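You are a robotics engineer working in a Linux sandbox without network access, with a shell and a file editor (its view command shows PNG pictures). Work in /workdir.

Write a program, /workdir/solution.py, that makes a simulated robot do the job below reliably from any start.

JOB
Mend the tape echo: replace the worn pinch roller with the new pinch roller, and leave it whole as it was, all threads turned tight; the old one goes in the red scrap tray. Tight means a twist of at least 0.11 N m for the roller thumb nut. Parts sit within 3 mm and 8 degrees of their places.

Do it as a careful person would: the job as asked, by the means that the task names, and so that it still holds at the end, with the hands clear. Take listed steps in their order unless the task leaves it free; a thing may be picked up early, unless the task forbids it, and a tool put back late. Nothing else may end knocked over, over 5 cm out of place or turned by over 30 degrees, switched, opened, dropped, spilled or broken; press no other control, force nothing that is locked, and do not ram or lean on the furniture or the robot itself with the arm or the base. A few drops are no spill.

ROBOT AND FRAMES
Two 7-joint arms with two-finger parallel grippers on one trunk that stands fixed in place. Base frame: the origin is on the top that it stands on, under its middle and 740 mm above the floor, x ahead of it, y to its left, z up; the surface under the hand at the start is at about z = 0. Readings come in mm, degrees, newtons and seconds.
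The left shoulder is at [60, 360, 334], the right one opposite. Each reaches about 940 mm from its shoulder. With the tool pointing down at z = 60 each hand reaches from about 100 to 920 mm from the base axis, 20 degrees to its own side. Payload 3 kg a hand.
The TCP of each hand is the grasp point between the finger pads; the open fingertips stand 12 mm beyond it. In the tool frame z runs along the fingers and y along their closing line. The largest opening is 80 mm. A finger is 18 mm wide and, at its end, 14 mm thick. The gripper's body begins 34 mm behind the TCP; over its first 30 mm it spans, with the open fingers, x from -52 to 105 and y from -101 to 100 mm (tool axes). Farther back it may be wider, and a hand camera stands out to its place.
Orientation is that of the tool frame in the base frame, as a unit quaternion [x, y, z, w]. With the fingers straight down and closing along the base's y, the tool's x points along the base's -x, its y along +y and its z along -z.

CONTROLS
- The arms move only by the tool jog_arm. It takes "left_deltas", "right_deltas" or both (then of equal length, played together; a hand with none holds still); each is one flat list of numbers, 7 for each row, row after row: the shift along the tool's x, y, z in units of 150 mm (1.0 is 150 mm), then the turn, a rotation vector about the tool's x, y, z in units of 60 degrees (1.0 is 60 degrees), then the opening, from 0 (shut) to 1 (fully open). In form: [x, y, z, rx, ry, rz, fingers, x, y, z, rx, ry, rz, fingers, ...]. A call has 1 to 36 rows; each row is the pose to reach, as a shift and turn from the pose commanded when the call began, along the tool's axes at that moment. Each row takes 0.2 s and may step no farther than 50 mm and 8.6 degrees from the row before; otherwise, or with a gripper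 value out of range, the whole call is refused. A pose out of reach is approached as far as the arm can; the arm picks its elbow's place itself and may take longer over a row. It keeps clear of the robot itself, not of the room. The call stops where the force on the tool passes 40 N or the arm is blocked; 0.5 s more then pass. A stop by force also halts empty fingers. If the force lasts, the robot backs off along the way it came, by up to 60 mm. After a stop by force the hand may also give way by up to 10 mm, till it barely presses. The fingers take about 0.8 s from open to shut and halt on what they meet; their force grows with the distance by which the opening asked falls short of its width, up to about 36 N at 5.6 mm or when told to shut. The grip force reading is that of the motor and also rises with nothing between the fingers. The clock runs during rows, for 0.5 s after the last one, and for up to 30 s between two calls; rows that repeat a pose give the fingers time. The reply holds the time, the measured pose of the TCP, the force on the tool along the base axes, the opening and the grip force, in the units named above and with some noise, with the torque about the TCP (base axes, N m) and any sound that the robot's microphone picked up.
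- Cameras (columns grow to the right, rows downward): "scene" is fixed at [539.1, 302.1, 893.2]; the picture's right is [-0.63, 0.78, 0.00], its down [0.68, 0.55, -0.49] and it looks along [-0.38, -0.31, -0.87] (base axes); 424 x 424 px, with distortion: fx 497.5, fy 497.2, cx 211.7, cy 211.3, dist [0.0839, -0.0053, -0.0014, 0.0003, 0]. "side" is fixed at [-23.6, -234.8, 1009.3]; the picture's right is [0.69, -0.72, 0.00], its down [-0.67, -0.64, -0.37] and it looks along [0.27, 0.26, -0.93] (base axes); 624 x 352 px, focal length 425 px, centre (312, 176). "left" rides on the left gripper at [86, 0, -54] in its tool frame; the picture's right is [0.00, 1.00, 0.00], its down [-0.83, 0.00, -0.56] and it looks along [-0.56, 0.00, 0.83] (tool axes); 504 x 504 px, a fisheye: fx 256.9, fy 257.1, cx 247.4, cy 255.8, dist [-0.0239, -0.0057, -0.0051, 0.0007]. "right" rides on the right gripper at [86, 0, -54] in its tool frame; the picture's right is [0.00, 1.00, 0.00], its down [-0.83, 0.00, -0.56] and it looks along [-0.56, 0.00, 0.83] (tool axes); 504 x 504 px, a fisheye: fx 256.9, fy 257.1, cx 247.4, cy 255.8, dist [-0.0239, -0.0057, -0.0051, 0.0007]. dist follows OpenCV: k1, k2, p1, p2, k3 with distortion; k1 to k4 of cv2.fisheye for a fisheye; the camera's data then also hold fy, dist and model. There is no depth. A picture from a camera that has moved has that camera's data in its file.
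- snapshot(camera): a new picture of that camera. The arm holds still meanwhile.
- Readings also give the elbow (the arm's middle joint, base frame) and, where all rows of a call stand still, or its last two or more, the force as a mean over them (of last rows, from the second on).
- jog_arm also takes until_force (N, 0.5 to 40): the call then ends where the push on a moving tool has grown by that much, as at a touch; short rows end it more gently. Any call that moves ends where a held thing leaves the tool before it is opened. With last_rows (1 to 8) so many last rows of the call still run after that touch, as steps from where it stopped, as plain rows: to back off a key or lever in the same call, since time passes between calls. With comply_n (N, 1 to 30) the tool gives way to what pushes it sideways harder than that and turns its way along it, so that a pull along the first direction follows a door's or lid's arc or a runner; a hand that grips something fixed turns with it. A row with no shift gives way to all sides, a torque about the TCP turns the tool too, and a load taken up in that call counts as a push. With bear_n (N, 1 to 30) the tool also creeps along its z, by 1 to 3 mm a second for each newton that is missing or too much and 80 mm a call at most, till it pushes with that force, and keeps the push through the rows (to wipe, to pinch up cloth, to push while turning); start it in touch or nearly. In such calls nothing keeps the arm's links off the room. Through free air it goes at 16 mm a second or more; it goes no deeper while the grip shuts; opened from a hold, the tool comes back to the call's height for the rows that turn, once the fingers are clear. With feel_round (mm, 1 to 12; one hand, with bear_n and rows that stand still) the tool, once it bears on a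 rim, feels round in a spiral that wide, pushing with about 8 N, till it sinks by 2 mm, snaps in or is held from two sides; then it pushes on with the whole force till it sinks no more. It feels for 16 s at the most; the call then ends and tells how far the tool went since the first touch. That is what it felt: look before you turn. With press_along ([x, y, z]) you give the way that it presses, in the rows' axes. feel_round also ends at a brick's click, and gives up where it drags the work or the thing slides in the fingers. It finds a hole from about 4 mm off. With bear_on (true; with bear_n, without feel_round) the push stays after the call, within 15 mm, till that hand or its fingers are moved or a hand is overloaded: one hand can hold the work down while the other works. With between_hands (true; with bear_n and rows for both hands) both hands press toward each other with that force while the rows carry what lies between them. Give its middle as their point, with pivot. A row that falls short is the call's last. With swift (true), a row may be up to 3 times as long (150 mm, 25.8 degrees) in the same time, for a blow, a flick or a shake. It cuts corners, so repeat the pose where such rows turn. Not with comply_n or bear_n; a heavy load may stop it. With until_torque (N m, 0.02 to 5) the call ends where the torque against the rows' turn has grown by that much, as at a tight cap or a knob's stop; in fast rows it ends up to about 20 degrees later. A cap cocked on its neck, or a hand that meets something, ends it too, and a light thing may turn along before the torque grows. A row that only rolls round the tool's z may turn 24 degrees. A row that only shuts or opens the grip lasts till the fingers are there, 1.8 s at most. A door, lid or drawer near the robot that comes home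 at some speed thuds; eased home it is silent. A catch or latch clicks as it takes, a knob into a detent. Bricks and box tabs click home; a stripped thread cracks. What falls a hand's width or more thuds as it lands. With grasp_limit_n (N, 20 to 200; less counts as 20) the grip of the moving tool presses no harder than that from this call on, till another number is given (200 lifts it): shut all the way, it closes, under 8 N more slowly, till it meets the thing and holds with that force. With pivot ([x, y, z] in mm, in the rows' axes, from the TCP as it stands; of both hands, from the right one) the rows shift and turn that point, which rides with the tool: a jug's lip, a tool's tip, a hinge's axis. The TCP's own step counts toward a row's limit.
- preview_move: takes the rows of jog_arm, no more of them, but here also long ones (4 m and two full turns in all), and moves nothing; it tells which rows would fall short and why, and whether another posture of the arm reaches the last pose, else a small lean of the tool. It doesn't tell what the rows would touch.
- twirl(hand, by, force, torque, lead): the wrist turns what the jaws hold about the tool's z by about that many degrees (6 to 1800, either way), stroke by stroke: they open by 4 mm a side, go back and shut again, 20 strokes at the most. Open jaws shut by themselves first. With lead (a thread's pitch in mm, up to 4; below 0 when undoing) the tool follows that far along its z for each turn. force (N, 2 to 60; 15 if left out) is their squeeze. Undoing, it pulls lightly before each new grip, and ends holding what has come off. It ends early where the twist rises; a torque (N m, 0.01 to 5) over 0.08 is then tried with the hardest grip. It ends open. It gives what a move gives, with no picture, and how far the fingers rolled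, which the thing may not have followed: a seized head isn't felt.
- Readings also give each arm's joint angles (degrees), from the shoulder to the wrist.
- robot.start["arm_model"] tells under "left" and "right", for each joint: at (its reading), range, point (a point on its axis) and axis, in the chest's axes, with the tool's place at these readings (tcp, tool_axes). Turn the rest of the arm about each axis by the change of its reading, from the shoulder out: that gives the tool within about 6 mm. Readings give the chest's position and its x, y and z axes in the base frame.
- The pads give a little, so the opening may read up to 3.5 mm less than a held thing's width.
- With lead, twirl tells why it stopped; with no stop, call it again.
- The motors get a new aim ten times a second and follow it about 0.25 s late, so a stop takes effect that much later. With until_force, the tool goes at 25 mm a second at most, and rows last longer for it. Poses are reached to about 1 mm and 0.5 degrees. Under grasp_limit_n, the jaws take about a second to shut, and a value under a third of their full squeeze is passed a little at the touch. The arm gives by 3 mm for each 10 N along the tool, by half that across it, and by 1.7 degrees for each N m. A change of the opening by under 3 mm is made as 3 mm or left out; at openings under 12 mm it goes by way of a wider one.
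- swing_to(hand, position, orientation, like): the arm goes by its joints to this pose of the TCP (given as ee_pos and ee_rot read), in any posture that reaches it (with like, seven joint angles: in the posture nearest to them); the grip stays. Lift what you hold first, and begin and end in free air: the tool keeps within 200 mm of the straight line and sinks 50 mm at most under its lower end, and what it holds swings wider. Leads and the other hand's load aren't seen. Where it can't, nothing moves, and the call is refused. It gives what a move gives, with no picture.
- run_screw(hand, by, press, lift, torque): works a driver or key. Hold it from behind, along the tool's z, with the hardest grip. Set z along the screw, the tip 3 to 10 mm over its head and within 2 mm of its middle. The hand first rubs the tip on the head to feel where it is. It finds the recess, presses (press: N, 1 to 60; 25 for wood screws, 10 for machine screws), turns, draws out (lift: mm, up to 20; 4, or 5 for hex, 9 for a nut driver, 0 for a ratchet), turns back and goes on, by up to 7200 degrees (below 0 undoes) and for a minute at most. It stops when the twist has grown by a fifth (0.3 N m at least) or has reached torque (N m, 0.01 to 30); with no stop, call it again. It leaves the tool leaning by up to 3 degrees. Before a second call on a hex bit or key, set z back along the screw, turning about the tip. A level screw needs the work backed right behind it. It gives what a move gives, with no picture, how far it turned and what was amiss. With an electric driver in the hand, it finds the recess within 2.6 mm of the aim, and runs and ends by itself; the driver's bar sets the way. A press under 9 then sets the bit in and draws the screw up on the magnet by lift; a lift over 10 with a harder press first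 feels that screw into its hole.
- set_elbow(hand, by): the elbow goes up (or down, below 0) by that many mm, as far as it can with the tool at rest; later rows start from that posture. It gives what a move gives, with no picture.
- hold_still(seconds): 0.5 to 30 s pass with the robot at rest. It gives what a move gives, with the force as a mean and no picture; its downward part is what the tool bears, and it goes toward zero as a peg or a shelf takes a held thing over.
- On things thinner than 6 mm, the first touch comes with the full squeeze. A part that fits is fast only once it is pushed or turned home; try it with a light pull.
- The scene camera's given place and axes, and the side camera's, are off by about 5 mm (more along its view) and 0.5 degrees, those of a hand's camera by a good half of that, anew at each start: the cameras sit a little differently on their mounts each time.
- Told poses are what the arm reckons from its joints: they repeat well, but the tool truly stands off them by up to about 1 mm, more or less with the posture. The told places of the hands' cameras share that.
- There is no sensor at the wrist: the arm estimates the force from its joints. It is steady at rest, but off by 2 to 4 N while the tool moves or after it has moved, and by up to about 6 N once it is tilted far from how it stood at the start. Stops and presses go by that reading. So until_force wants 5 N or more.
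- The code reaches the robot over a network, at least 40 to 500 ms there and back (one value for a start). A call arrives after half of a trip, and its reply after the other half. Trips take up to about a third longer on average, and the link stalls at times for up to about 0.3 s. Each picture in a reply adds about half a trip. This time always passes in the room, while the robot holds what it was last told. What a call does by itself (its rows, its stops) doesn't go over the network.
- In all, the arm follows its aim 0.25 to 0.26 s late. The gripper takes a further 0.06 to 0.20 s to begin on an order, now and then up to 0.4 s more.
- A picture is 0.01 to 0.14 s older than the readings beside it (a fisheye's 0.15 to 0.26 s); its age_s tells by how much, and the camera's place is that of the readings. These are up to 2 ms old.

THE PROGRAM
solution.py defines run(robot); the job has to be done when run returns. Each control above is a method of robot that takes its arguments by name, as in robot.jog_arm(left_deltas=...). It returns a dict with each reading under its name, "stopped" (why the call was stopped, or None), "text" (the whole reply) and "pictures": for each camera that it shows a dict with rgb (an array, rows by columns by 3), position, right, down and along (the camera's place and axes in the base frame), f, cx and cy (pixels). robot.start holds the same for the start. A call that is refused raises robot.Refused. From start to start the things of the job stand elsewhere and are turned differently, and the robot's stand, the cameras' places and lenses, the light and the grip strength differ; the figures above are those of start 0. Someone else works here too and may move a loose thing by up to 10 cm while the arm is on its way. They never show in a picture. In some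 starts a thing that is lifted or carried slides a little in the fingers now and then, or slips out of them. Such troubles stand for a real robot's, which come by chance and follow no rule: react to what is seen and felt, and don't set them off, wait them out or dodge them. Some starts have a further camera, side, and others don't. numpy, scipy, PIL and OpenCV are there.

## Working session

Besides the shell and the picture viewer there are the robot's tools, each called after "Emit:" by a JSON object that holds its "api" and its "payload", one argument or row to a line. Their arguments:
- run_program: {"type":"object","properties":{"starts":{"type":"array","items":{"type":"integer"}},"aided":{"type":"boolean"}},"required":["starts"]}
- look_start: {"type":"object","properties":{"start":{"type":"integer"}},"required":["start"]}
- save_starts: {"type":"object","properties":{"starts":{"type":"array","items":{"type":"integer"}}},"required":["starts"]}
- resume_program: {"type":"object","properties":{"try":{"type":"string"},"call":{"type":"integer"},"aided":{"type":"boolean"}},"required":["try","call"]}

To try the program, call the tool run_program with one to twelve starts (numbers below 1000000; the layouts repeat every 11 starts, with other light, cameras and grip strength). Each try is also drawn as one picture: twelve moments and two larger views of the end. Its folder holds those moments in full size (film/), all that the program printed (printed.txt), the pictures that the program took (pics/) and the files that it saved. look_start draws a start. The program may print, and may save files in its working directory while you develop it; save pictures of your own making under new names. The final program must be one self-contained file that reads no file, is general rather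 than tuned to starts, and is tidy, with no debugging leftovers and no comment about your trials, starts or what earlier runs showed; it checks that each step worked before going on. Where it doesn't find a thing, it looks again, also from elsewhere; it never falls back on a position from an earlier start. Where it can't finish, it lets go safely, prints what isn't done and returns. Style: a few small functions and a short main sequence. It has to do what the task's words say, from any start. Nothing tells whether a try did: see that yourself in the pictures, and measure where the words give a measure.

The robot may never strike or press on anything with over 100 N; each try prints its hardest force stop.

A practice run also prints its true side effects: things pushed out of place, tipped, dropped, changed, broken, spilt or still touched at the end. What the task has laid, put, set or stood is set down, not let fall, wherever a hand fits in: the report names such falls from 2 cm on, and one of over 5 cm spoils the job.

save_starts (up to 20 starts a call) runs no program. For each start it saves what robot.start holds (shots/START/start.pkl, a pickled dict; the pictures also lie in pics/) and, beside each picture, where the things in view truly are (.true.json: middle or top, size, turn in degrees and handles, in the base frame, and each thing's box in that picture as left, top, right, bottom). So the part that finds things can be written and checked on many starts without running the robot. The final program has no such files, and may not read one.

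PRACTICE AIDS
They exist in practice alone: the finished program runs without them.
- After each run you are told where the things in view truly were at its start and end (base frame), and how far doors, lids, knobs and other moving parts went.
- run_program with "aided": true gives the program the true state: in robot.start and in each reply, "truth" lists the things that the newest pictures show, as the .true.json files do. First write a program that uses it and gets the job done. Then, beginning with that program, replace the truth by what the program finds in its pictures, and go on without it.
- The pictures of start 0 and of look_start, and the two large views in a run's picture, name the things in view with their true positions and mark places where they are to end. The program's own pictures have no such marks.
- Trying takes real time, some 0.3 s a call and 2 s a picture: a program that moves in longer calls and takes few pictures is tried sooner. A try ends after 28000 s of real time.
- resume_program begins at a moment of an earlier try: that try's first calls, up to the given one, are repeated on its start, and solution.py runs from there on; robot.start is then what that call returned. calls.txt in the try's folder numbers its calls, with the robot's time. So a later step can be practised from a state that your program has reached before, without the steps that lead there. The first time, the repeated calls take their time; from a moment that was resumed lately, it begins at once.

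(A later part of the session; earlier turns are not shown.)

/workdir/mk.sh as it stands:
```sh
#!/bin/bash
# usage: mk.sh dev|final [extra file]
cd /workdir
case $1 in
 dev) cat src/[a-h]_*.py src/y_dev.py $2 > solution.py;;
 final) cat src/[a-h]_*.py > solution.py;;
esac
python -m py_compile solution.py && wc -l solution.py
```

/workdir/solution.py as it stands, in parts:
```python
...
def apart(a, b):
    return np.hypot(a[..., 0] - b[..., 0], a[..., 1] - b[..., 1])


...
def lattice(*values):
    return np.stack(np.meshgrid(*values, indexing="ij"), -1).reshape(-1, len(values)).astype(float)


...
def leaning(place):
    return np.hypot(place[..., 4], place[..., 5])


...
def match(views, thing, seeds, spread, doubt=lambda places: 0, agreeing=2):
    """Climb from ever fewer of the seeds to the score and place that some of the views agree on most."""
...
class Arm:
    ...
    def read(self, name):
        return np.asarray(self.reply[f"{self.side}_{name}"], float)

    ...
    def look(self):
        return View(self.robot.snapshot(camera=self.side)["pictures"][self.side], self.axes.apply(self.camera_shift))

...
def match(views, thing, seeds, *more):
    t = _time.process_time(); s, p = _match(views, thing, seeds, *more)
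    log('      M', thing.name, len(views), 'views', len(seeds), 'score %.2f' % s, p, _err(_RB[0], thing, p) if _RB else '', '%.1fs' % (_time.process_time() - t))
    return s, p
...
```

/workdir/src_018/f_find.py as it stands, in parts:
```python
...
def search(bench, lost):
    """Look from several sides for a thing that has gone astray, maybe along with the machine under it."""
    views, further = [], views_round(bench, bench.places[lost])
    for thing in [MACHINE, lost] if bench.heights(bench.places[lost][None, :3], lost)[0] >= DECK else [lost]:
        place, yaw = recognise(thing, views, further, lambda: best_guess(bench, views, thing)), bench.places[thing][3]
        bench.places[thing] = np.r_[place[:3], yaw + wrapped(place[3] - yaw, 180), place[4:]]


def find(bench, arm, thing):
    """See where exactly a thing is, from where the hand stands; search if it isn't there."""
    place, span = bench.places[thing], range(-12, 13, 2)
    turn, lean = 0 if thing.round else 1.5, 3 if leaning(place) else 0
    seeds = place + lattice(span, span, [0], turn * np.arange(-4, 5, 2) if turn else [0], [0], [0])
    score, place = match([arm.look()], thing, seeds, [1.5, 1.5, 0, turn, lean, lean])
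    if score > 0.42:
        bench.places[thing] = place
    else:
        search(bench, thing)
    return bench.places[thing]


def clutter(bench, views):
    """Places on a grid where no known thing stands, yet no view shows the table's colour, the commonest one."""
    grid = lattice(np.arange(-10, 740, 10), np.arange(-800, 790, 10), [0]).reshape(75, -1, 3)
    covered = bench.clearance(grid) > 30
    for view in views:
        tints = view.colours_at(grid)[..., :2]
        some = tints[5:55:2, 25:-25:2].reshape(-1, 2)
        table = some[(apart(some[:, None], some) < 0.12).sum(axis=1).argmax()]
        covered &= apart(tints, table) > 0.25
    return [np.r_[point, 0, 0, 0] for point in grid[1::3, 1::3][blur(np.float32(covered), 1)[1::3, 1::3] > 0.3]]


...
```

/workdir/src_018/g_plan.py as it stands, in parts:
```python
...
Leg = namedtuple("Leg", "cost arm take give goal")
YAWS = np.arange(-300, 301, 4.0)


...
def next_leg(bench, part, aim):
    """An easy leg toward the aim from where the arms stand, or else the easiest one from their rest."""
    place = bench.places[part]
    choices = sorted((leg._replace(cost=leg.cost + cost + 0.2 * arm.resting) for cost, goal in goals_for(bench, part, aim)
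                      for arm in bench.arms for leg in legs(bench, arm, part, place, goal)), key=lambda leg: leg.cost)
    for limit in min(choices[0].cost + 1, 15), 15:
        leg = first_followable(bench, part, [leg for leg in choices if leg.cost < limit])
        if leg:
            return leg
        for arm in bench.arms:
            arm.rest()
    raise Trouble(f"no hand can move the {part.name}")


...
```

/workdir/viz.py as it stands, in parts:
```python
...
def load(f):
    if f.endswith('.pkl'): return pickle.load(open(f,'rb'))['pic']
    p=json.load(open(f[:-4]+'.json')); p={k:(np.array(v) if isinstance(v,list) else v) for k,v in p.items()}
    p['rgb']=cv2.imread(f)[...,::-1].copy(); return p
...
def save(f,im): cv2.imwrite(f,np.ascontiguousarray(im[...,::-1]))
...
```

```bash
cd /workdir && cp -r src src_022 && python - <<'E'
import re
p='src/f_find.py'; s=open(p).read()
old=s[s.index('def find(bench'):s.index('def clutter')]
new='''def find(bench, arm, thing):
    """See where exactly a thing is, from where the hand stands; search if it isn't there.
    The farther from its known place it seems to be, the more convincing the sight must be."""
    known, span = bench.places[thing], range(-12, 13, 2)
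    turn, lean = 0 if thing.round else 1.5, 3 if leaning(known) else 0
    seeds = known + lattice(span, span, [0], turn * np.arange(-4, 5, 2) if turn else [0], [0], [0])
    score, place = match([arm.look()], thing, seeds, [1.5, 1.5, 0, turn, lean, lean])
    if score > max(0.42, 0.34 + apart(place, known) / 50):
        bench.places[thing] = place
    else:
        search(bench, thing)
    return bench.places[thing]


'''
open(p,'w').write(s.replace(old,new))
p='src/g_plan.py'; s=open(p).read()
s=s.replace('YAWS = np.arange(-300, 301, 4.0)\n','YAWS, TOO_AWKWARD = np.arange(-300, 301, 4.0), 7\n')
s=s.replace('for limit in min(choices[0].cost + 1, 15), 15:','for limit in min(choices[0].cost + 1, TOO_AWKWARD), TOO_AWKWARD:')
open(p,'w').write(s)
E
./mk.sh final; python -m pyflakes solution.py 2>&1 | head; awk 'length>140' solution.py | wc -l; awk 'length>120' solution.py | wc -l
python - <<'E'
import ast,re
s=open('/workdir/solution.py').read()
t=ast.parse(s)
names=set()
for n in ast.walk(t):
    if isinstance(n,(ast.FunctionDef,ast.ClassDef)): names.add(n.name)
    if isinstance(n,ast.Name) and isinstance(n.ctx,ast.Store): names.add(n.id)
    if isinstance(n,ast.Attribute) and isinstance(n.ctx,ast.Store): names.add(n.attr)
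    if isinstance(n,ast.alias): names.add(n.asname or n.name)
print([n for n in names if len(re.findall(r'\b%s\b'%n,s))<2])
E
grep -h "LEG" runs/01[5-9]_*/log.txt | awk '{for(i=1;i<=NF;i++) if($i=="cost") print int($(i+1))}' | sort -n | uniq -c
```

```text
892 solution.py
python3.13: No module named pyflakes
0
19
['run']
    287 0
    155 1
     41 2
     40 3
     43 4
     34 5
     47 6
      9 7
      1 8
      1 9
```

Emit:
{"api": "run_program", "payload": {
  "starts": [117,118,119,120,121,122,123,124,125,126,127,128]
}}

```text
start 117: the program ran to its end; ended at 774 s after 236 calls; force stops 0; side effects: none; picture: runs/023_start117/film.png
truly, at the start (base frame, mm): tape echo middle [294.0, -243.0, 55.0], turned -85.0 degrees; new pinch roller middle [206.0, -556.0, 8.0], turned 21.0 degrees; green roller hood middle [283.0, -310.0, 101.0], turned -85.0 degrees; red scrap tray inside top [187.0, -2.0, 4.0], turned -63.0 degrees; tape echo leaflet middle [596.0, -281.0, 133.0], turned -90.0 degrees; pen pot middle [560.0, 220.0, 49.0], turned -71.0 degrees
truly, at the end (base frame, mm): tape echo middle [294.0, -244.0, 55.0], turned -85.0 degrees; new pinch roller middle [277.0, -310.0, 84.0], turned 43.0 degrees; green roller hood middle [283.0, -310.0, 101.0], turned -85.0 degrees; worn pinch roller middle [191.0, -1.0, 12.0], turned -86.0 degrees; red scrap tray inside top [187.0, -2.0, 4.0], turned -63.0 degrees

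start 118: the program ran to its end; ended at 726 s after 225 calls; force stops 0; side effects: none; picture: runs/023_start118/film.png
truly, at the start (base frame, mm): tape echo middle [265.0, 26.0, 55.0], turned -107.0 degrees; new pinch roller middle [381.0, -255.0, 8.0], turned -75.0 degrees; green roller hood middle [231.0, -31.0, 101.0], turned -107.0 degrees; red scrap tray inside top [246.0, 323.0, 4.0], turned -127.0 degrees; duct tape middle [570.0, -380.0, 24.0], turned -105.0 degrees; tape echo leaflet middle [561.0, 6.0, 133.0], turned -98.0 degrees; enamel mug middle [400.0, -450.0, 40.0], turned -102.0 degrees; pen pot middle [560.0, 470.0, 49.0], turned -71.0 degrees
truly, at the end (base frame, mm): tape echo middle [264.0, 27.0, 55.0], turned -107.0 degrees; new pinch roller middle [224.0, -29.0, 84.0], turned -73.0 degrees; green roller hood middle [230.0, -31.0, 102.0], turned -108.0 degrees; worn pinch roller middle [246.0, 324.0, 12.0], turned -106.0 degrees; red scrap tray inside top [247.0, 323.0, 4.0], turned -127.0 degrees

start 119: the program ran to its end; ended at 723 s after 215 calls; force stops 0; side effects: none; picture: runs/023_start119/film.png
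truly, at the start (base frame, mm): tape echo middle [284.0, -148.0, 55.0], turned -82.0 degrees; new pinch roller middle [121.0, -70.0, 8.0], turned 126.0 degrees; green roller hood middle [277.0, -215.0, 101.0], turned -82.0 degrees; red scrap tray inside top [93.0, 150.0, 4.0], turned -92.0 degrees; tape echo leaflet middle [542.0, -30.0, 133.0], turned -87.0 degrees; enamel mug middle [350.0, -550.0, 40.0], turned -102.0 degrees; duct tape middle [520.0, -480.0, 24.0], turned -105.0 degrees
truly, at the end (base frame, mm): tape echo middle [284.0, -148.0, 55.0], turned -82.0 degrees; new pinch roller middle [270.0, -215.0, 84.0], turned 126.0 degrees; green roller hood middle [277.0, -215.0, 101.0], turned -82.0 degrees; worn pinch roller middle [92.0, 152.0, 12.0], turned -81.0 degrees; red scrap tray inside top [93.0, 151.0, 4.0], turned -92.0 degrees

start 120: the program ran to its end; ended at 783 s after 259 calls; force stops 0; side effects: none; picture: runs/023_start120/film.png
truly, at the start (base frame, mm): tape echo middle [285.0, -98.0, 55.0], turned -68.0 degrees; new pinch roller middle [224.0, -381.0, 8.0], turned 20.0 degrees; green roller hood middle [294.0, -165.0, 101.0], turned -68.0 degrees; red scrap tray inside top [199.0, 195.0, 4.0], turned -103.0 degrees; duct tape middle [520.0, -530.0, 24.0], turned -105.0 degrees; enamel mug middle [350.0, -600.0, 40.0], turned -102.0 degrees; tape echo leaflet middle [563.0, -184.0, 133.0], turned -88.0 degrees
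truly, at the end (base frame, mm): tape echo middle [285.0, -99.0, 55.0], turned -68.0 degrees; new pinch roller middle [289.0, -167.0, 84.0], turned 21.0 degrees; green roller hood middle [295.0, -165.0, 101.0], turned -68.0 degrees; worn pinch roller middle [198.0, 194.0, 12.0], turned -69.0 degrees; red scrap tray inside top [200.0, 196.0, 4.0], turned -103.0 degrees

start 121: the program ran to its end; ended at 698 s after 216 calls; force stops 0; side effects: none; picture: runs/023_start121/film.png
truly, at the start (base frame, mm): tape echo middle [210.0, -76.0, 55.0], turned -102.0 degrees; new pinch roller middle [260.0, -285.0, 8.0], turned 143.0 degrees; green roller hood middle [181.0, -136.0, 101.0], turned -102.0 degrees; red scrap tray inside top [310.0, 207.0, 4.0], turned -76.0 degrees; tape echo leaflet middle [529.0, 24.0, 133.0], turned -91.0 degrees; enamel mug middle [350.0, -550.0, 40.0], turned -102.0 degrees; duct tape middle [520.0, -480.0, 24.0], turned -105.0 degrees
truly, at the end (base frame, mm): tape echo middle [210.0, -76.0, 55.0], turned -102.0 degrees; new pinch roller middle [175.0, -135.0, 84.0], turned 164.0 degrees; green roller hood middle [180.0, -136.0, 101.0], turned -103.0 degrees; worn pinch roller middle [315.0, 210.0, 12.0], turned -93.0 degrees; red scrap tray inside top [311.0, 208.0, 4.0], turned -76.0 degrees

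start 122: the program ran to its end; ended at 767 s after 244 calls; force stops 0; side effects: none; picture: runs/023_start122/film.png
truly, at the start (base frame, mm): tape echo middle [246.0, 23.0, 55.0], turned -74.0 degrees; new pinch roller middle [204.0, -281.0, 8.0], turned 53.0 degrees; green roller hood middle [248.0, -44.0, 101.0], turned -74.0 degrees; red scrap tray inside top [274.0, 339.0, 4.0], turned -101.0 degrees; tape echo leaflet middle [560.0, 70.0, 133.0], turned -89.0 degrees; pen pot middle [510.0, 470.0, 49.0], turned -71.0 degrees; duct tape middle [520.0, -380.0, 24.0], turned -105.0 degrees; red scrap tray middle [274.0, 339.0, 18.0], turned -101.0 degrees
truly, at the end (base frame, mm): tape echo middle [246.0, 23.0, 55.0], turned -74.0 degrees; new pinch roller middle [242.0, -45.0, 84.0], turned 69.0 degrees; green roller hood middle [248.0, -44.0, 101.0], turned -75.0 degrees; worn pinch roller middle [280.0, 346.0, 12.0], turned -74.0 degrees; red scrap tray inside top [274.0, 340.0, 4.0], turned -102.0 degrees

start 123: the program ran to its end; ended at 658 s after 195 calls; force stops 0; side effects: none; picture: runs/023_start123/film.png
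truly, at the start (base frame, mm): tape echo middle [271.0, 105.0, 55.0], turned -84.0 degrees; new pinch roller middle [116.0, 8.0, 8.0], turned -71.0 degrees; green roller hood middle [262.0, 39.0, 101.0], turned -84.0 degrees; red scrap tray inside top [246.0, 380.0, 4.0], turned -91.0 degrees; tape echo leaflet middle [513.0, 77.0, 133.0], turned -89.0 degrees; pen pot middle [510.0, 520.0, 49.0], turned -71.0 degrees; insulating tape middle [330.0, 600.0, 10.0], turned -76.0 degrees; red scrap tray middle [246.0, 380.0, 18.0], turned -91.0 degrees
truly, at the end (base frame, mm): tape echo middle [271.0, 105.0, 55.0], turned -84.0 degrees; new pinch roller middle [257.0, 38.0, 84.0], turned -88.0 degrees; green roller hood middle [262.0, 39.0, 101.0], turned -84.0 degrees; worn pinch roller middle [251.0, 383.0, 12.0], turned -68.0 degrees; red scrap tray inside top [247.0, 380.0, 4.0], turned -91.0 degrees

start 124: the program ran to its end; ended at 2042 s after 699 calls; force stops 0; side effects: none; picture: runs/023_start124/film.png
truly, at the start (base frame, mm): tape echo middle [288.0, -97.0, 55.0], turned -119.0 degrees; new pinch roller middle [431.0, -325.0, 8.0], turned -70.0 degrees; green roller hood middle [243.0, -146.0, 101.0], turned -119.0 degrees; red scrap tray inside top [278.0, 183.0, 4.0], turned -74.0 degrees; tape echo leaflet middle [599.0, -102.0, 133.0], turned -96.0 degrees; enamel mug middle [400.0, -600.0, 40.0], turned -102.0 degrees; red scrap tray middle [278.0, 183.0, 18.0], turned -74.0 degrees; pen pot middle [560.0, 320.0, 49.0], turned -71.0 degrees; duct tape middle [570.0, -530.0, 24.0], turned -105.0 degrees
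truly, at the end (base frame, mm): tape echo middle [288.0, -96.0, 55.0], turned -119.0 degrees; new pinch roller middle [237.0, -141.0, 84.0], turned -83.0 degrees; white roller washer middle [237.0, -142.0, 96.0], turned -117.0 degrees; roller thumb nut middle [191.0, -53.0, 6.0], turned 29.0 degrees; green roller hood middle [431.0, 80.0, 38.0], turned -119.0 degrees; worn pinch roller middle [283.0, 185.0, 12.0], turned -111.0 degrees; red scrap tray inside top [278.0, 184.0, 4.0], turned -74.0 degrees
Stopped: the thumb nut does not get to its place. Not done: thumb nut on and tight, hood on.

start 125: the program ran to its end; ended at 689 s after 231 calls; force stops 0; side effects: none; picture: runs/023_start125/film.png
truly, at the start (base frame, mm): tape echo middle [270.0, 69.0, 55.0], turned -75.0 degrees; new pinch roller middle [173.0, -266.0, 8.0], turned -114.0 degrees; green roller hood middle [272.0, 2.0, 101.0], turned -75.0 degrees; red scrap tray inside top [254.0, 391.0, 4.0], turned -103.0 degrees; duct tape middle [570.0, -330.0, 24.0], turned -105.0 degrees; tape echo leaflet middle [590.0, 159.0, 133.0], turned -85.0 degrees; enamel mug middle [400.0, -400.0, 40.0], turned -102.0 degrees; pen pot middle [560.0, 520.0, 49.0], turned -71.0 degrees; red scrap tray middle [254.0, 391.0, 18.0], turned -103.0 degrees
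truly, at the end (base frame, mm): tape echo middle [270.0, 70.0, 55.0], turned -75.0 degrees; new pinch roller middle [266.0, 1.0, 84.0], turned -119.0 degrees; green roller hood middle [271.0, 3.0, 101.0], turned -75.0 degrees; worn pinch roller middle [253.0, 388.0, 12.0], turned -75.0 degrees; red scrap tray inside top [255.0, 392.0, 4.0], turned -103.0 degrees

start 126: the program ran to its end; ended at 759 s after 214 calls; force stops 0; side effects: none; picture: runs/023_start126/film.png
truly, at the start (base frame, mm): tape echo middle [223.0, -35.0, 55.0], turned -92.0 degrees; new pinch roller middle [294.0, -244.0, 8.0], turned -51.0 degrees; green roller hood middle [204.0, -100.0, 101.0], turned -92.0 degrees; red scrap tray inside top [247.0, 264.0, 4.0], turned -108.0 degrees; tape echo leaflet middle [483.0, -48.0, 133.0], turned -94.0 degrees; duct tape middle [570.0, -430.0, 24.0], turned -105.0 degrees; enamel mug middle [400.0, -500.0, 40.0], turned -102.0 degrees
truly, at the end (base frame, mm): tape echo middle [222.0, -35.0, 55.0], turned -92.0 degrees; new pinch roller middle [198.0, -99.0, 84.0], turned -27.0 degrees; green roller hood middle [204.0, -100.0, 101.0], turned -92.0 degrees; worn pinch roller middle [252.0, 264.0, 12.0], turned -92.0 degrees; red scrap tray inside top [247.0, 265.0, 4.0], turned -108.0 degrees

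start 127: the program ran to its end; ended at 725 s after 215 calls; force stops 0; side effects: none; picture: runs/023_start127/film.png
truly, at the start (base frame, mm): tape echo middle [214.0, 14.0, 55.0], turned -100.0 degrees; new pinch roller middle [250.0, -244.0, 8.0], turned -177.0 degrees; green roller hood middle [187.0, -48.0, 101.0], turned -100.0 degrees; red scrap tray inside top [211.0, 255.0, 4.0], turned -102.0 degrees; duct tape middle [570.0, -430.0, 24.0], turned -105.0 degrees; tape echo leaflet middle [509.0, -64.0, 133.0], turned -104.0 degrees; enamel mug middle [400.0, -500.0, 40.0], turned -102.0 degrees; pen pot middle [560.0, 420.0, 49.0], turned -71.0 degrees
truly, at the end (base frame, mm): tape echo middle [214.0, 13.0, 55.0], turned -100.0 degrees; new pinch roller middle [181.0, -47.0, 84.0], turned -165.0 degrees; green roller hood middle [187.0, -48.0, 101.0], turned -101.0 degrees; worn pinch roller middle [210.0, 257.0, 12.0], turned -100.0 degrees; red scrap tray inside top [211.0, 256.0, 4.0], turned -102.0 degrees

start 128: the program ran to its end; ended at 720 s after 221 calls; force stops 0; side effects: none; picture: runs/023_start128/film.png
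truly, at the start (base frame, mm): tape echo middle [294.0, -243.0, 55.0], turned -85.0 degrees; new pinch roller middle [206.0, -556.0, 8.0], turned 21.0 degrees; green roller hood middle [283.0, -310.0, 101.0], turned -85.0 degrees; red scrap tray inside top [187.0, -2.0, 4.0], turned -63.0 degrees; tape echo leaflet middle [596.0, -281.0, 133.0], turned -90.0 degrees; pen pot middle [560.0, 220.0, 49.0], turned -71.0 degrees
truly, at the end (base frame, mm): tape echo middle [294.0, -243.0, 55.0], turned -85.0 degrees; new pinch roller middle [277.0, -310.0, 84.0], turned 36.0 degrees; green roller hood middle [283.0, -309.0, 101.0], turned -85.0 degrees; worn pinch roller middle [192.0, -2.0, 12.0], turned -85.0 degrees; red scrap tray inside top [187.0, -2.0, 4.0], turned -63.0 degrees
```

View /workdir/runs/023_start124/film.png

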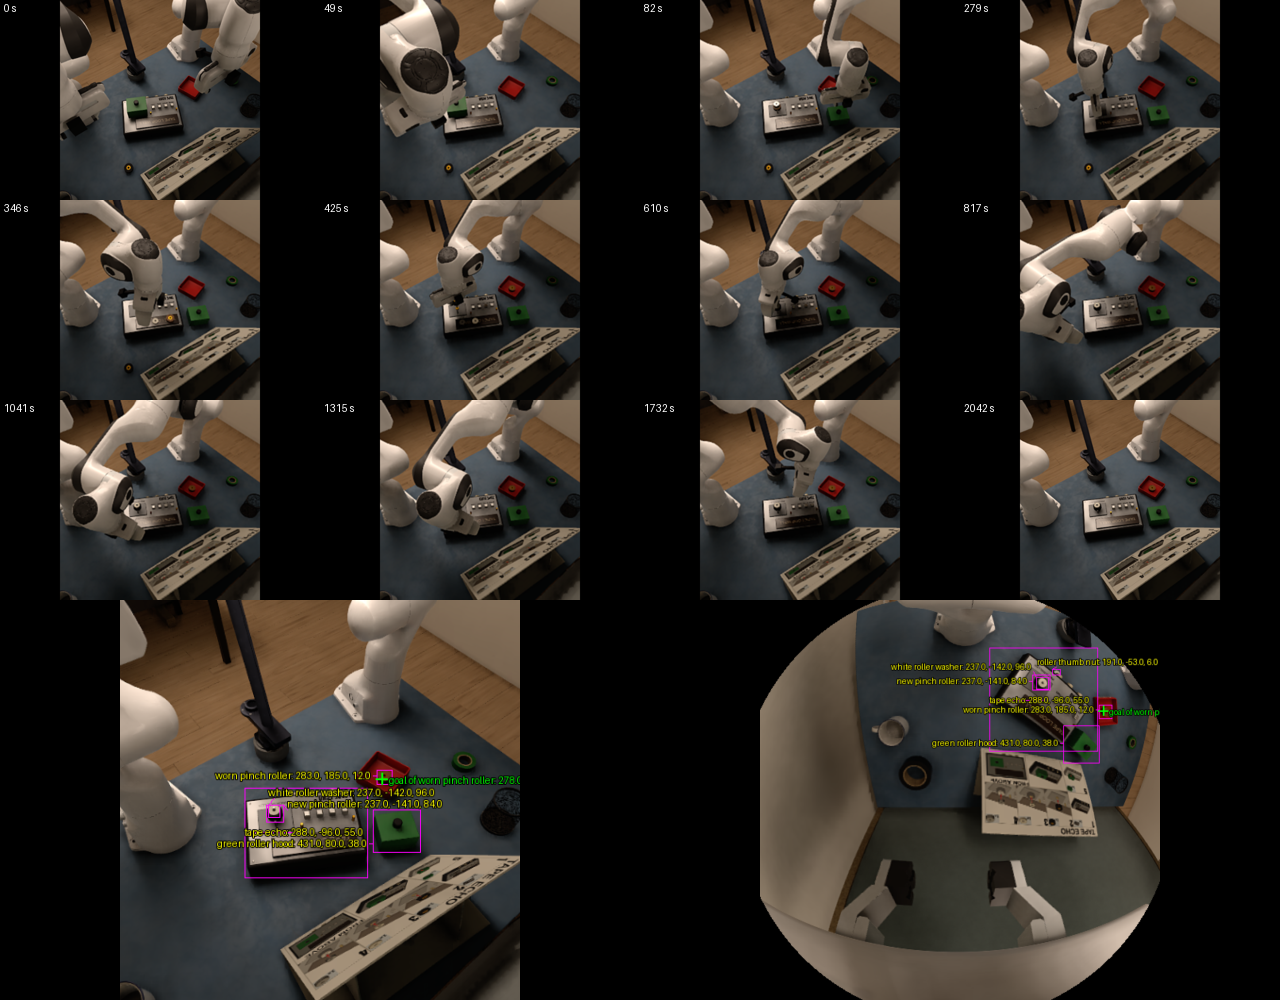

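```bash
cd /workdir && cp solution.py tmp/final_023.py && cp -r src src_023 && ls runs/023_start124 runs/023_start124/pics | head -40; ls runs/023_start124/pics | wc -l; head -5 runs/023_start124/calls.txt | cut -c1-300; cat runs/023_start124/printed.txt
```

```text
runs/023_start124:
calls.txt
film
film.png
pics
printed.txt
solution.py

runs/023_start124/pics:
000_left.json
000_left.png
000_right.json
000_right.png
000_scene.json
000_scene.png
000_side.json
000_side.png
003_left.json
003_left.png
007_right.json
007_right.png
009_left.json
009_left.png
012_left.json
012_left.png
017_right.json
017_right.png
027_left.json
027_left.png
043_left.json
043_left.png
049_left.json
049_left.png
069_left.json
069_left.png
075_left.json
075_left.png
089_left.json
089_left.png
094_left.json
246
1 1.3 s jog_arm
2 3.8 s swing_to
3 3.9 s snapshot
4 4.8 s jog_arm
5 6.7 s swing_to
Stopped: the thumb nut does not get to its place. Not done: thumb nut on and tight, hood on.
```

```bash
cd /workdir && ./mk.sh dev
```

```text
970 solution.py
```

Emit:
{"api": "run_program", "payload": {
  "starts": [124],
  "aided": true
}}

```text
start 124: the program ran to its end; ended at 741 s after 246 calls; force stops 1, the hardest at 40 N; side effects: none; picture: runs/024_start124/film.png
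truly, at the start (base frame, mm): tape echo middle [288.0, -97.0, 55.0], turned -119.0 degrees; new pinch roller middle [431.0, -325.0, 8.0], turned -70.0 degrees; green roller hood middle [243.0, -146.0, 101.0], turned -119.0 degrees; red scrap tray inside top [278.0, 183.0, 4.0], turned -74.0 degrees; tape echo leaflet middle [599.0, -102.0, 133.0], turned -96.0 degrees; enamel mug middle [400.0, -600.0, 40.0], turned -102.0 degrees; red scrap tray middle [278.0, 183.0, 18.0], turned -74.0 degrees; pen pot middle [560.0, 320.0, 49.0], turned -71.0 degrees; duct tape middle [570.0, -530.0, 24.0], turned -105.0 degrees
truly, at the end (base frame, mm): tape echo middle [288.0, -97.0, 55.0], turned -119.0 degrees; new pinch roller middle [237.0, -143.0, 84.0], turned 8.0 degrees; green roller hood middle [243.0, -147.0, 101.0], turned -119.0 degrees; worn pinch roller middle [280.0, 179.0, 12.0], turned -118.0 degrees; red scrap tray inside top [279.0, 184.0, 4.0], turned -74.0 degrees
```

```bash
cd /workdir && grep -n "passed its limit" -B6 -A6 runs/024_start124/log.txt | cut -c1-290 | grep -v preview; python - <<'E'
import json,glob,numpy as np
np.set_printoptions(precision=0,suppress=True)
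calls={int(l.split()[0]):l.split() for l in open('runs/023_start124/calls.txt') if l[0].isdigit()}
prev=0
for f in sorted(glob.glob('runs/023_start124/pics/*.json'))[4:]:
    n=int(f.split('/')[-1][:3]); d=json.load(open(f))
    seq=''.join({'jog_arm':'j','preview_move':'p','twirl':'T','set_elbow':'e','swing_to':'S','snapshot':'*'}[calls[k][3]] for k in range(prev+1,n+1))
    prev=n
    pos=np.array(d['position']); al=np.array(d['along'])
    print(n,calls[n][1],f.split('_')[-1][:-5],pos,'hit72',(pos+al*(72-pos[2])/al[2])[:2],seq)
E
```

```text
111-68 t300 deliver>put>travel jog_a l {'left_deltas': 6} [ 344.6 -115.5  100.4] y16.0 p0.2 op 26.3 g 41.9 F [-1.0, -0.8, -0.7] q [ 48  23  11 126  -8  31  81]  
112-      T washer [345.0, -115.0, 90.0] yaw -86.0 tilt 0 [86.0, 94.0]
113-69 t301 deliver>put>travel jog_a l {'left_deltas': 1} [ 344.4 -115.5  100.4] y16.0 p0.2 op 26.3 g 41.8 F [-1.0, -0.7, -0.8] q [ 48  23  11 126  -8  31  81]  
114-      T washer [345.0, -116.0, 90.0] yaw -86.0 tilt 0 [86.0, 94.0]
115-70 t302 deliver>put>travel jog_a l {'left_deltas': 1} [ 345.3 -115.4  100.2] y16.0 p0.2 op 26.3 g 41.9 F [-1.2, -0.6, -1.0] q [ 48  23  11 126  -8  31  81]  
116-      T washer [346.0, -115.0, 90.0] yaw -86.0 tilt 0 [86.0, 94.0]
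117:71 t304 deliver>put>set_down>lower jog_a l {'left_deltas': 10, 'until_force': 6} [ 345.3 -115.3   86.5] y16.0 p0.2 op 26.3 g 41.9 F [-0.8, -0.2, 0.9] q [ 48  25  10 126  -9  30  81]  stopped in row 8 (left hand): the force on the tool passed its limit at 40 N (the readings are from aft
118-      T washer [346.0, -115.0, 76.0] yaw -85.0 tilt 0 [72.0, 80.0]
119-72 t305 deliver>let_go>grip jog_a l {'left_deltas': 2} [ 345.4 -115.2   86.4] y16.0 p0.2 op 40.1 g 0.1 F [-1.0, -0.4, 0.1] q [ 48  25  10 126  -9  30  81]  
120-      T washer [346.0, -115.0, 76.0] yaw -86.0 tilt 0 [72.0, 80.0]
121-73 t306 deliver>let_go jog_a l {'left_deltas': 3} [ 345.1 -115.8  108.3] y16.0 p0.2 op 40.1 g 0.0 F [-0.9, -0.2, -2.5] q [ 48  22  11 126  -8  32  81]  
122-74 t307 deliver>let_go>lift_elbow set_e l {'by': 300} [ 345.1 -115.8  108.1] y16.0 p0.2 op 40.1 g 0.0 F [-0.8, -0.2, -2.5] q [ 48  22  11 126  -8  32  81]  
123-75 snap left deliver>find>find ('find', 'washer', array([ 345.3, -115.3,   72. ,  -28.8,    0. ,    0. ]), array([ 236.3, -141.2,    0. ,  -28.8,    0. ,    0. ]))
3 3.9 left [254. 389. 675.] hit72 [663. 391.] jS*
7 10.2 right [ 253. -389.  674.] hit72 [ 662. -389.] jS*j
9 12.7 left [327. 300. 482.] hit72 [429. 298.] *j
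12 15.5 left [326.  -0. 482.] hit72 [429.  -1.] *jS
17 50.1 right [ 328. -299.  479.] hit72 [ 427. -300.] j*jSp
27 70.2 left [ 167. -106.  220.] hit72 [ 257. -153.] jjjj*jjjjj
43 90.1 left [354. 121. 159.] hit72 [407.  93.] jjjjjje*pjjj*jjj
49 284.0 left [ 161. -102.  196.] hit72 [ 235. -142.] TTTjjj
69 305.9 left [ 240. -130.  166.] hit72 [ 297. -160.] jjjjje*pjjj*jjjjjjjj
75 311.9 left [ 155. -120.  182.] hit72 [ 227. -140.] jjje*p
89 331.4 left [ 263. -140.  163.] hit72 [ 323. -123.] jjj*jjjjjjjjjj
94 339.6 left [ 152. -132.  175.] hit72 [ 221. -142.] je*jS
108 361.7 left [294. -57. 172.] hit72 [361. -56.] pjjjj*jjjjj*jj
117 377.4 right [ 338. -132.  170.] hit72 [370. -74.] jjjje*pjj
123 388.2 right [234. 110. 117.] hit72 [250. 137.] jj*jjj
132 401.2 right [239. 110. 102.] hit72 [249. 127.] jjjjjjjje
139 415.1 right [ 388. -398.   98.] hit72 [ 397. -383.] *jSpjjj
152 433.2 right [ 337. -131.  170.] hit72 [369. -73.] j*jjjjj*jjjjj
161 441.9 left [293. -63. 170.] hit72 [360. -58.] je*pjjj*j
167 448.1 left [ 152. -131.  192.] hit72 [ 234. -142.] jjjj*j
176 459.0 left [ 151. -130.  181.] hit72 [ 224. -141.] jjjjje*pj
181 465.3 left [ 264. -141.  164.] hit72 [ 324. -124.] jj*jj
187 471.1 left [ 153. -119.  193.] hit72 [ 233. -142.] jjj*jj
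196 609.9 left [ 154. -121.  184.] hit72 [ 226. -141.] jjTjjTjjT
201 675.8 left [ 241. -130.  166.] hit72 [ 298. -160.] jjTjj
207 685.0 left [ 161. -103.  193.] hit72 [ 234. -141.] jjepjj
236 782.0 left [ 301. -117.  282.] hit72 [ 320. -167.] j*ppjj*pjj*jSpjjj*pjj*jSpjjjj
241 787.3 left [ 266. -224.  282.] hit72 [ 283. -274.] *jjjj
245 791.3 left [196. -26. 280.] hit72 [214. -76.] jjep
253 797.6 right [ 180. -100.  280.] hit72 [212. -58.] jj*pjj*p
257 817.4 right [ 289. -188.  280.] hit72 [ 321. -147.] jj*p
266 850.5 left [ 190. -130.  167.] hit72 [ 241. -168.] jj*jSpjjj
277 891.9 left [ 319. -157.  281.] hit72 [ 335. -208.] *jSpjjjj*jj
281 897.5 left [ 187. -204.  281.] hit72 [ 204. -255.] jjje
285 900.6 left [ 282. -264.  281.] hit72 [ 300. -315.] pjj*
290 903.4 left [213. -68. 281.] hit72 [ 231. -118.] ppjj*
297 929.0 right [ 203. -134.  279.] hit72 [ 241. -100.] pjj*jSp
306 958.5 left [158. -98. 194.] hit72 [ 231. -137.] jjj*pjjj*
316 969.3 left [ 295. -114.  282.] hit72 [ 313. -163.] pjjj*jjjjj
321 973.1 left [ 259. -221.  282.] hit72 [ 276. -271.] epjj*
325 976.2 left [191. -22. 280.] hit72 [208. -74.] pjj*
333 1002.1 right [174. -98. 279.] hit72 [207. -57.] pjj*jSpj
338 1013.1 right [ 270. -113.  216.] hit72 [ 276. -104.] jjj*p
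343 1019.4 right [ 285. -124.  217.] hit72 [ 290. -115.] jj*pj
353 1044.7 right [251. -55. 280.] hit72 [287. -17.] j*pjj*pjj*
358 1066.4 right [ 353. -151.  280.] hit72 [ 389. -113.] pjjj*
362 1069.8 right [363. -37. 280.] hit72 [400.   1.] pjj*
370 1075.6 left [ 364. -138.  162.] hit72 [ 303. -129.] pjj*pjj*
374 1095.3 left [342. -95. 281.] hit72 [ 363. -144.] pjj*
378 1115.7 left [ 214. -154.  281.] hit72 [ 235. -201.] jSpj
382 1145.2 left [ 315. -206.  281.] hit72 [ 337. -254.] jj*p
387 1182.1 left [229. -14. 280.] hit72 [250. -63.] jj*jS
392 1193.7 left [221.  24. 154.] hit72 [305. -21.] pjjjj
396 1197.6 left [370.  15. 281.] hit72 [398. -28.] *pjj
400 1200.5 left [252. -62. 281.] hit72 [ 282. -106.] *pjj
404 1203.2 left [361. -98. 280.] hit72 [ 389. -143.] *pjj
408 1222.5 left [244.  77. 282.] hit72 [273.  33.] *pjj
416 1245.8 right [254.  14. 280.] hit72 [286.  56.] *pjjj*jj
420 1250.7 right [367. -70. 280.] hit72 [398. -28.] jjje
429 1257.6 left [315. -70. 183.] hit72 [ 294. -102.] pjj*pjj*p
433 1276.8 left [343. -90. 281.] hit72 [ 365. -138.] jj*p
437 1281.8 left [ 215. -150.  281.] hit72 [ 238. -197.] jjj*
441 1286.8 left [ 317. -201.  281.] hit72 [ 338. -251.] jjjj
445 1289.9 left [230.  -9. 280.] hit72 [252. -58.] jepj
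451 1295.2 left [298. -57. 221.] hit72 [312. -32.] j*pjj*
461 1336.8 left [361. -19. 281.] hit72 [387. -64.] pjj*pjj*pj
465 1343.0 left [239. -89. 280.] hit72 [ 266. -135.] jj*j
469 1348.8 left [ 345. -132.  281.] hit72 [ 371. -178.] jjjj
474 1353.7 left [317. -31. 193.] hit72 [296. -67.] epjj*
484 1376.9 left [351. -48. 281.] hit72 [374. -96.] pjj*pjj*pj
488 1399.8 left [ 226. -112.  281.] hit72 [ 250. -158.] j*jS
492 1407.3 left [ 330. -159.  280.] hit72 [ 353. -207.] pjjj
497 1435.1 left [232.  27. 281.] hit72 [257. -20.] *jSpj
502 1447.2 left [337. -39. 138.] hit72 [ 294. -103.] jjj*p
512 1459.9 left [ 341. -100.  282.] hit72 [ 362. -148.] jjj*pjjj*p
516 1465.1 left [ 212. -156.  281.] hit72 [ 233. -204.] jjj*
520 1470.9 left [ 314. -210.  281.] hit72 [ 334. -258.] pjjj
524 1475.3 left [227. -19. 280.] hit72 [249. -67.] *pjj
532 1482.0 right [225. -85. 280.] hit72 [260. -46.] j*pjj*pj
540 1505.2 left [ 264. -176.  212.] hit72 [ 241. -162.] j*pjj*pj
545 1530.6 left [ 198. -111.  163.] hit72 [ 236. -159.] j*jSp
550 1560.8 left [ 242. -159.  203.] hit72 [ 247. -167.] jjj*p
555 1594.5 left [186. -96. 142.] hit72 [ 236. -160.] jj*pj
561 1630.7 left [ 220. -136.  187.] hit72 [ 244. -167.] j*jSpj
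566 1642.8 left [175. -82. 117.] hit72 [ 233. -156.] jjj*p
570 1652.0 left [ 312. -150.  282.] hit72 [ 329. -199.] jjjj
574 1656.7 left [ 180. -195.  280.] hit72 [ 198. -245.] *pjj
578 1659.6 left [ 276. -257.  280.] hit72 [ 292. -306.] *pjj
582 1662.4 left [207. -59. 281.] hit72 [ 224. -109.] *pjj
589 1702.2 right [ 197. -127.  279.] hit72 [234. -90.] *pjj*jS
594 1709.8 right [ 293. -226.  279.] hit72 [ 332. -190.] pjjj*
598 1734.8 right [ 310. -113.  280.] hit72 [346. -76.] pjj*
606 1801.2 left [ 184. -154.  162.] hit72 [ 245. -146.] pjj*pjj*
613 1845.7 left [341. -97. 160.] hit72 [ 286. -122.] jSpjjjj
617 1849.4 left [ 327. -104.  281.] hit72 [ 346. -152.] *jjj
621 1852.7 left [ 196. -156.  281.] hit72 [ 217. -206.] jjep
625 1856.2 left [ 296. -213.  280.] hit72 [ 315. -262.] jj*p
629 1859.3 left [216. -19. 281.] hit72 [236. -68.] jj*p
636 1882.0 right [209. -87. 280.] hit72 [243. -48.] jj*pjj*
641 1903.7 right [ 314. -182.  281.] hit72 [ 348. -142.] pjjj*
645 1907.6 right [320. -66. 280.] hit72 [356. -28.] pjj*
649 1910.5 right [ 180. -224.  278.] hit72 [ 216. -185.] pjj*
658 1950.5 left [190. -71. 174.] hit72 [260. -76.] pjj*pjj*j
668 1992.9 left [341. -45. 281.] hit72 [364. -91.] Spjjj*pjjj
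672 1996.2 left [ 216. -108.  281.] hit72 [ 240. -154.] *pjj
676 2000.5 left [ 318. -157.  282.] hit72 [ 342. -204.] j*jj
680 2005.0 left [226.  32. 280.] hit72 [249. -16.] jjje
685 2009.2 left [362.  74. 179.] hit72 [330.   9.] pjj*p
689 2012.1 left [380.  39. 281.] hit72 [410.  -3.] jj*p
693 2032.6 left [266. -42. 281.] hit72 [297. -85.] jj*p
697 2037.0 left [376. -73. 282.] hit72 [ 407. -117.] jjj*Traceback (most recent call last):
  File "<stdin>", line 7, in <module>
  File "<stdin>", line 7, in <genexpr>
KeyError: 700
```

```bash
cd /workdir && sed -n '170,250p' runs/023_start124/calls.txt | awk '{printf "%s:%s:%s  ",$1,$2,$4} NR%6==0{print ""}'; echo; ls runs/023_start124/pics/*.png | sed -n '25,36p'; python - <<'E'
from PIL import Image
import glob
fs=[glob.glob('/workdir/runs/023_start124/pics/%03d_*.png'%n)[0] for n in (196,201,207,236,241,245)]
im=Image.new('RGB',(1512,1008))
for i,f in enumerate(fs): im.paste(Image.open(f),(504*(i%3),504*(i//3)))
im.save('/workdir/tmp/v124.png')
E
```

```text
170:453.9:jog_arm  171:455.1:jog_arm  172:456.3:jog_arm  173:457.5:set_elbow  174:457.6:snapshot  175:458.0:preview_move  
176:459.0:jog_arm  177:460.5:jog_arm  178:462.5:jog_arm  179:462.5:snapshot  180:463.5:jog_arm  181:465.3:jog_arm  
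182:466.4:jog_arm  183:467.2:jog_arm  184:469.0:jog_arm  185:469.0:snapshot  186:470.1:jog_arm  187:471.1:jog_arm  
188:473.4:jog_arm  189:474.5:jog_arm  190:498.1:twirl  191:499.0:jog_arm  192:499.8:jog_arm  193:568.3:twirl  
194:569.3:jog_arm  195:570.0:jog_arm  196:609.9:twirl  197:610.9:jog_arm  198:611.6:jog_arm  199:674.0:twirl  
200:675.0:jog_arm  201:675.8:jog_arm  202:676.7:jog_arm  203:677.9:jog_arm  204:679.2:set_elbow  205:679.3:preview_move  
206:680.1:jog_arm  207:685.0:jog_arm  208:687.8:jog_arm  209:687.9:snapshot  210:688.0:preview_move  211:688.0:preview_move  
212:688.8:jog_arm  213:691.3:jog_arm  214:691.4:snapshot  215:691.5:preview_move  216:692.3:jog_arm  217:695.1:jog_arm  
218:695.1:snapshot  219:714.0:jog_arm  220:716.4:swing_to  221:716.5:preview_move  222:717.2:jog_arm  223:722.2:jog_arm  
224:724.1:jog_arm  225:724.2:snapshot  226:740.8:preview_move  227:741.6:jog_arm  228:743.7:jog_arm  229:743.8:snapshot  
230:768.8:jog_arm  231:770.2:swing_to  232:770.3:preview_move  233:771.1:jog_arm  234:776.1:jog_arm  235:780.0:jog_arm  
236:782.0:jog_arm  237:782.0:snapshot  238:783.2:jog_arm  239:784.8:jog_arm  240:786.0:jog_arm  241:787.3:jog_arm  
242:788.7:jog_arm  243:790.0:jog_arm  244:791.3:set_elbow  245:791.3:preview_move  246:792.5:jog_arm  247:794.5:jog_arm  
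248:794.5:snapshot  249:794.6:preview_move  250:795.4:jog_arm  
runs/023_start124/pics/176_left.png
runs/023_start124/pics/181_left.png
runs/023_start124/pics/187_left.png
runs/023_start124/pics/196_left.png
runs/023_start124/pics/201_left.png
runs/023_start124/pics/207_left.png
runs/023_start124/pics/236_left.png
runs/023_start124/pics/241_left.png
runs/023_start124/pics/245_left.png
runs/023_start124/pics/253_right.png
runs/023_start124/pics/257_right.png
runs/023_start124/pics/266_left.png
```

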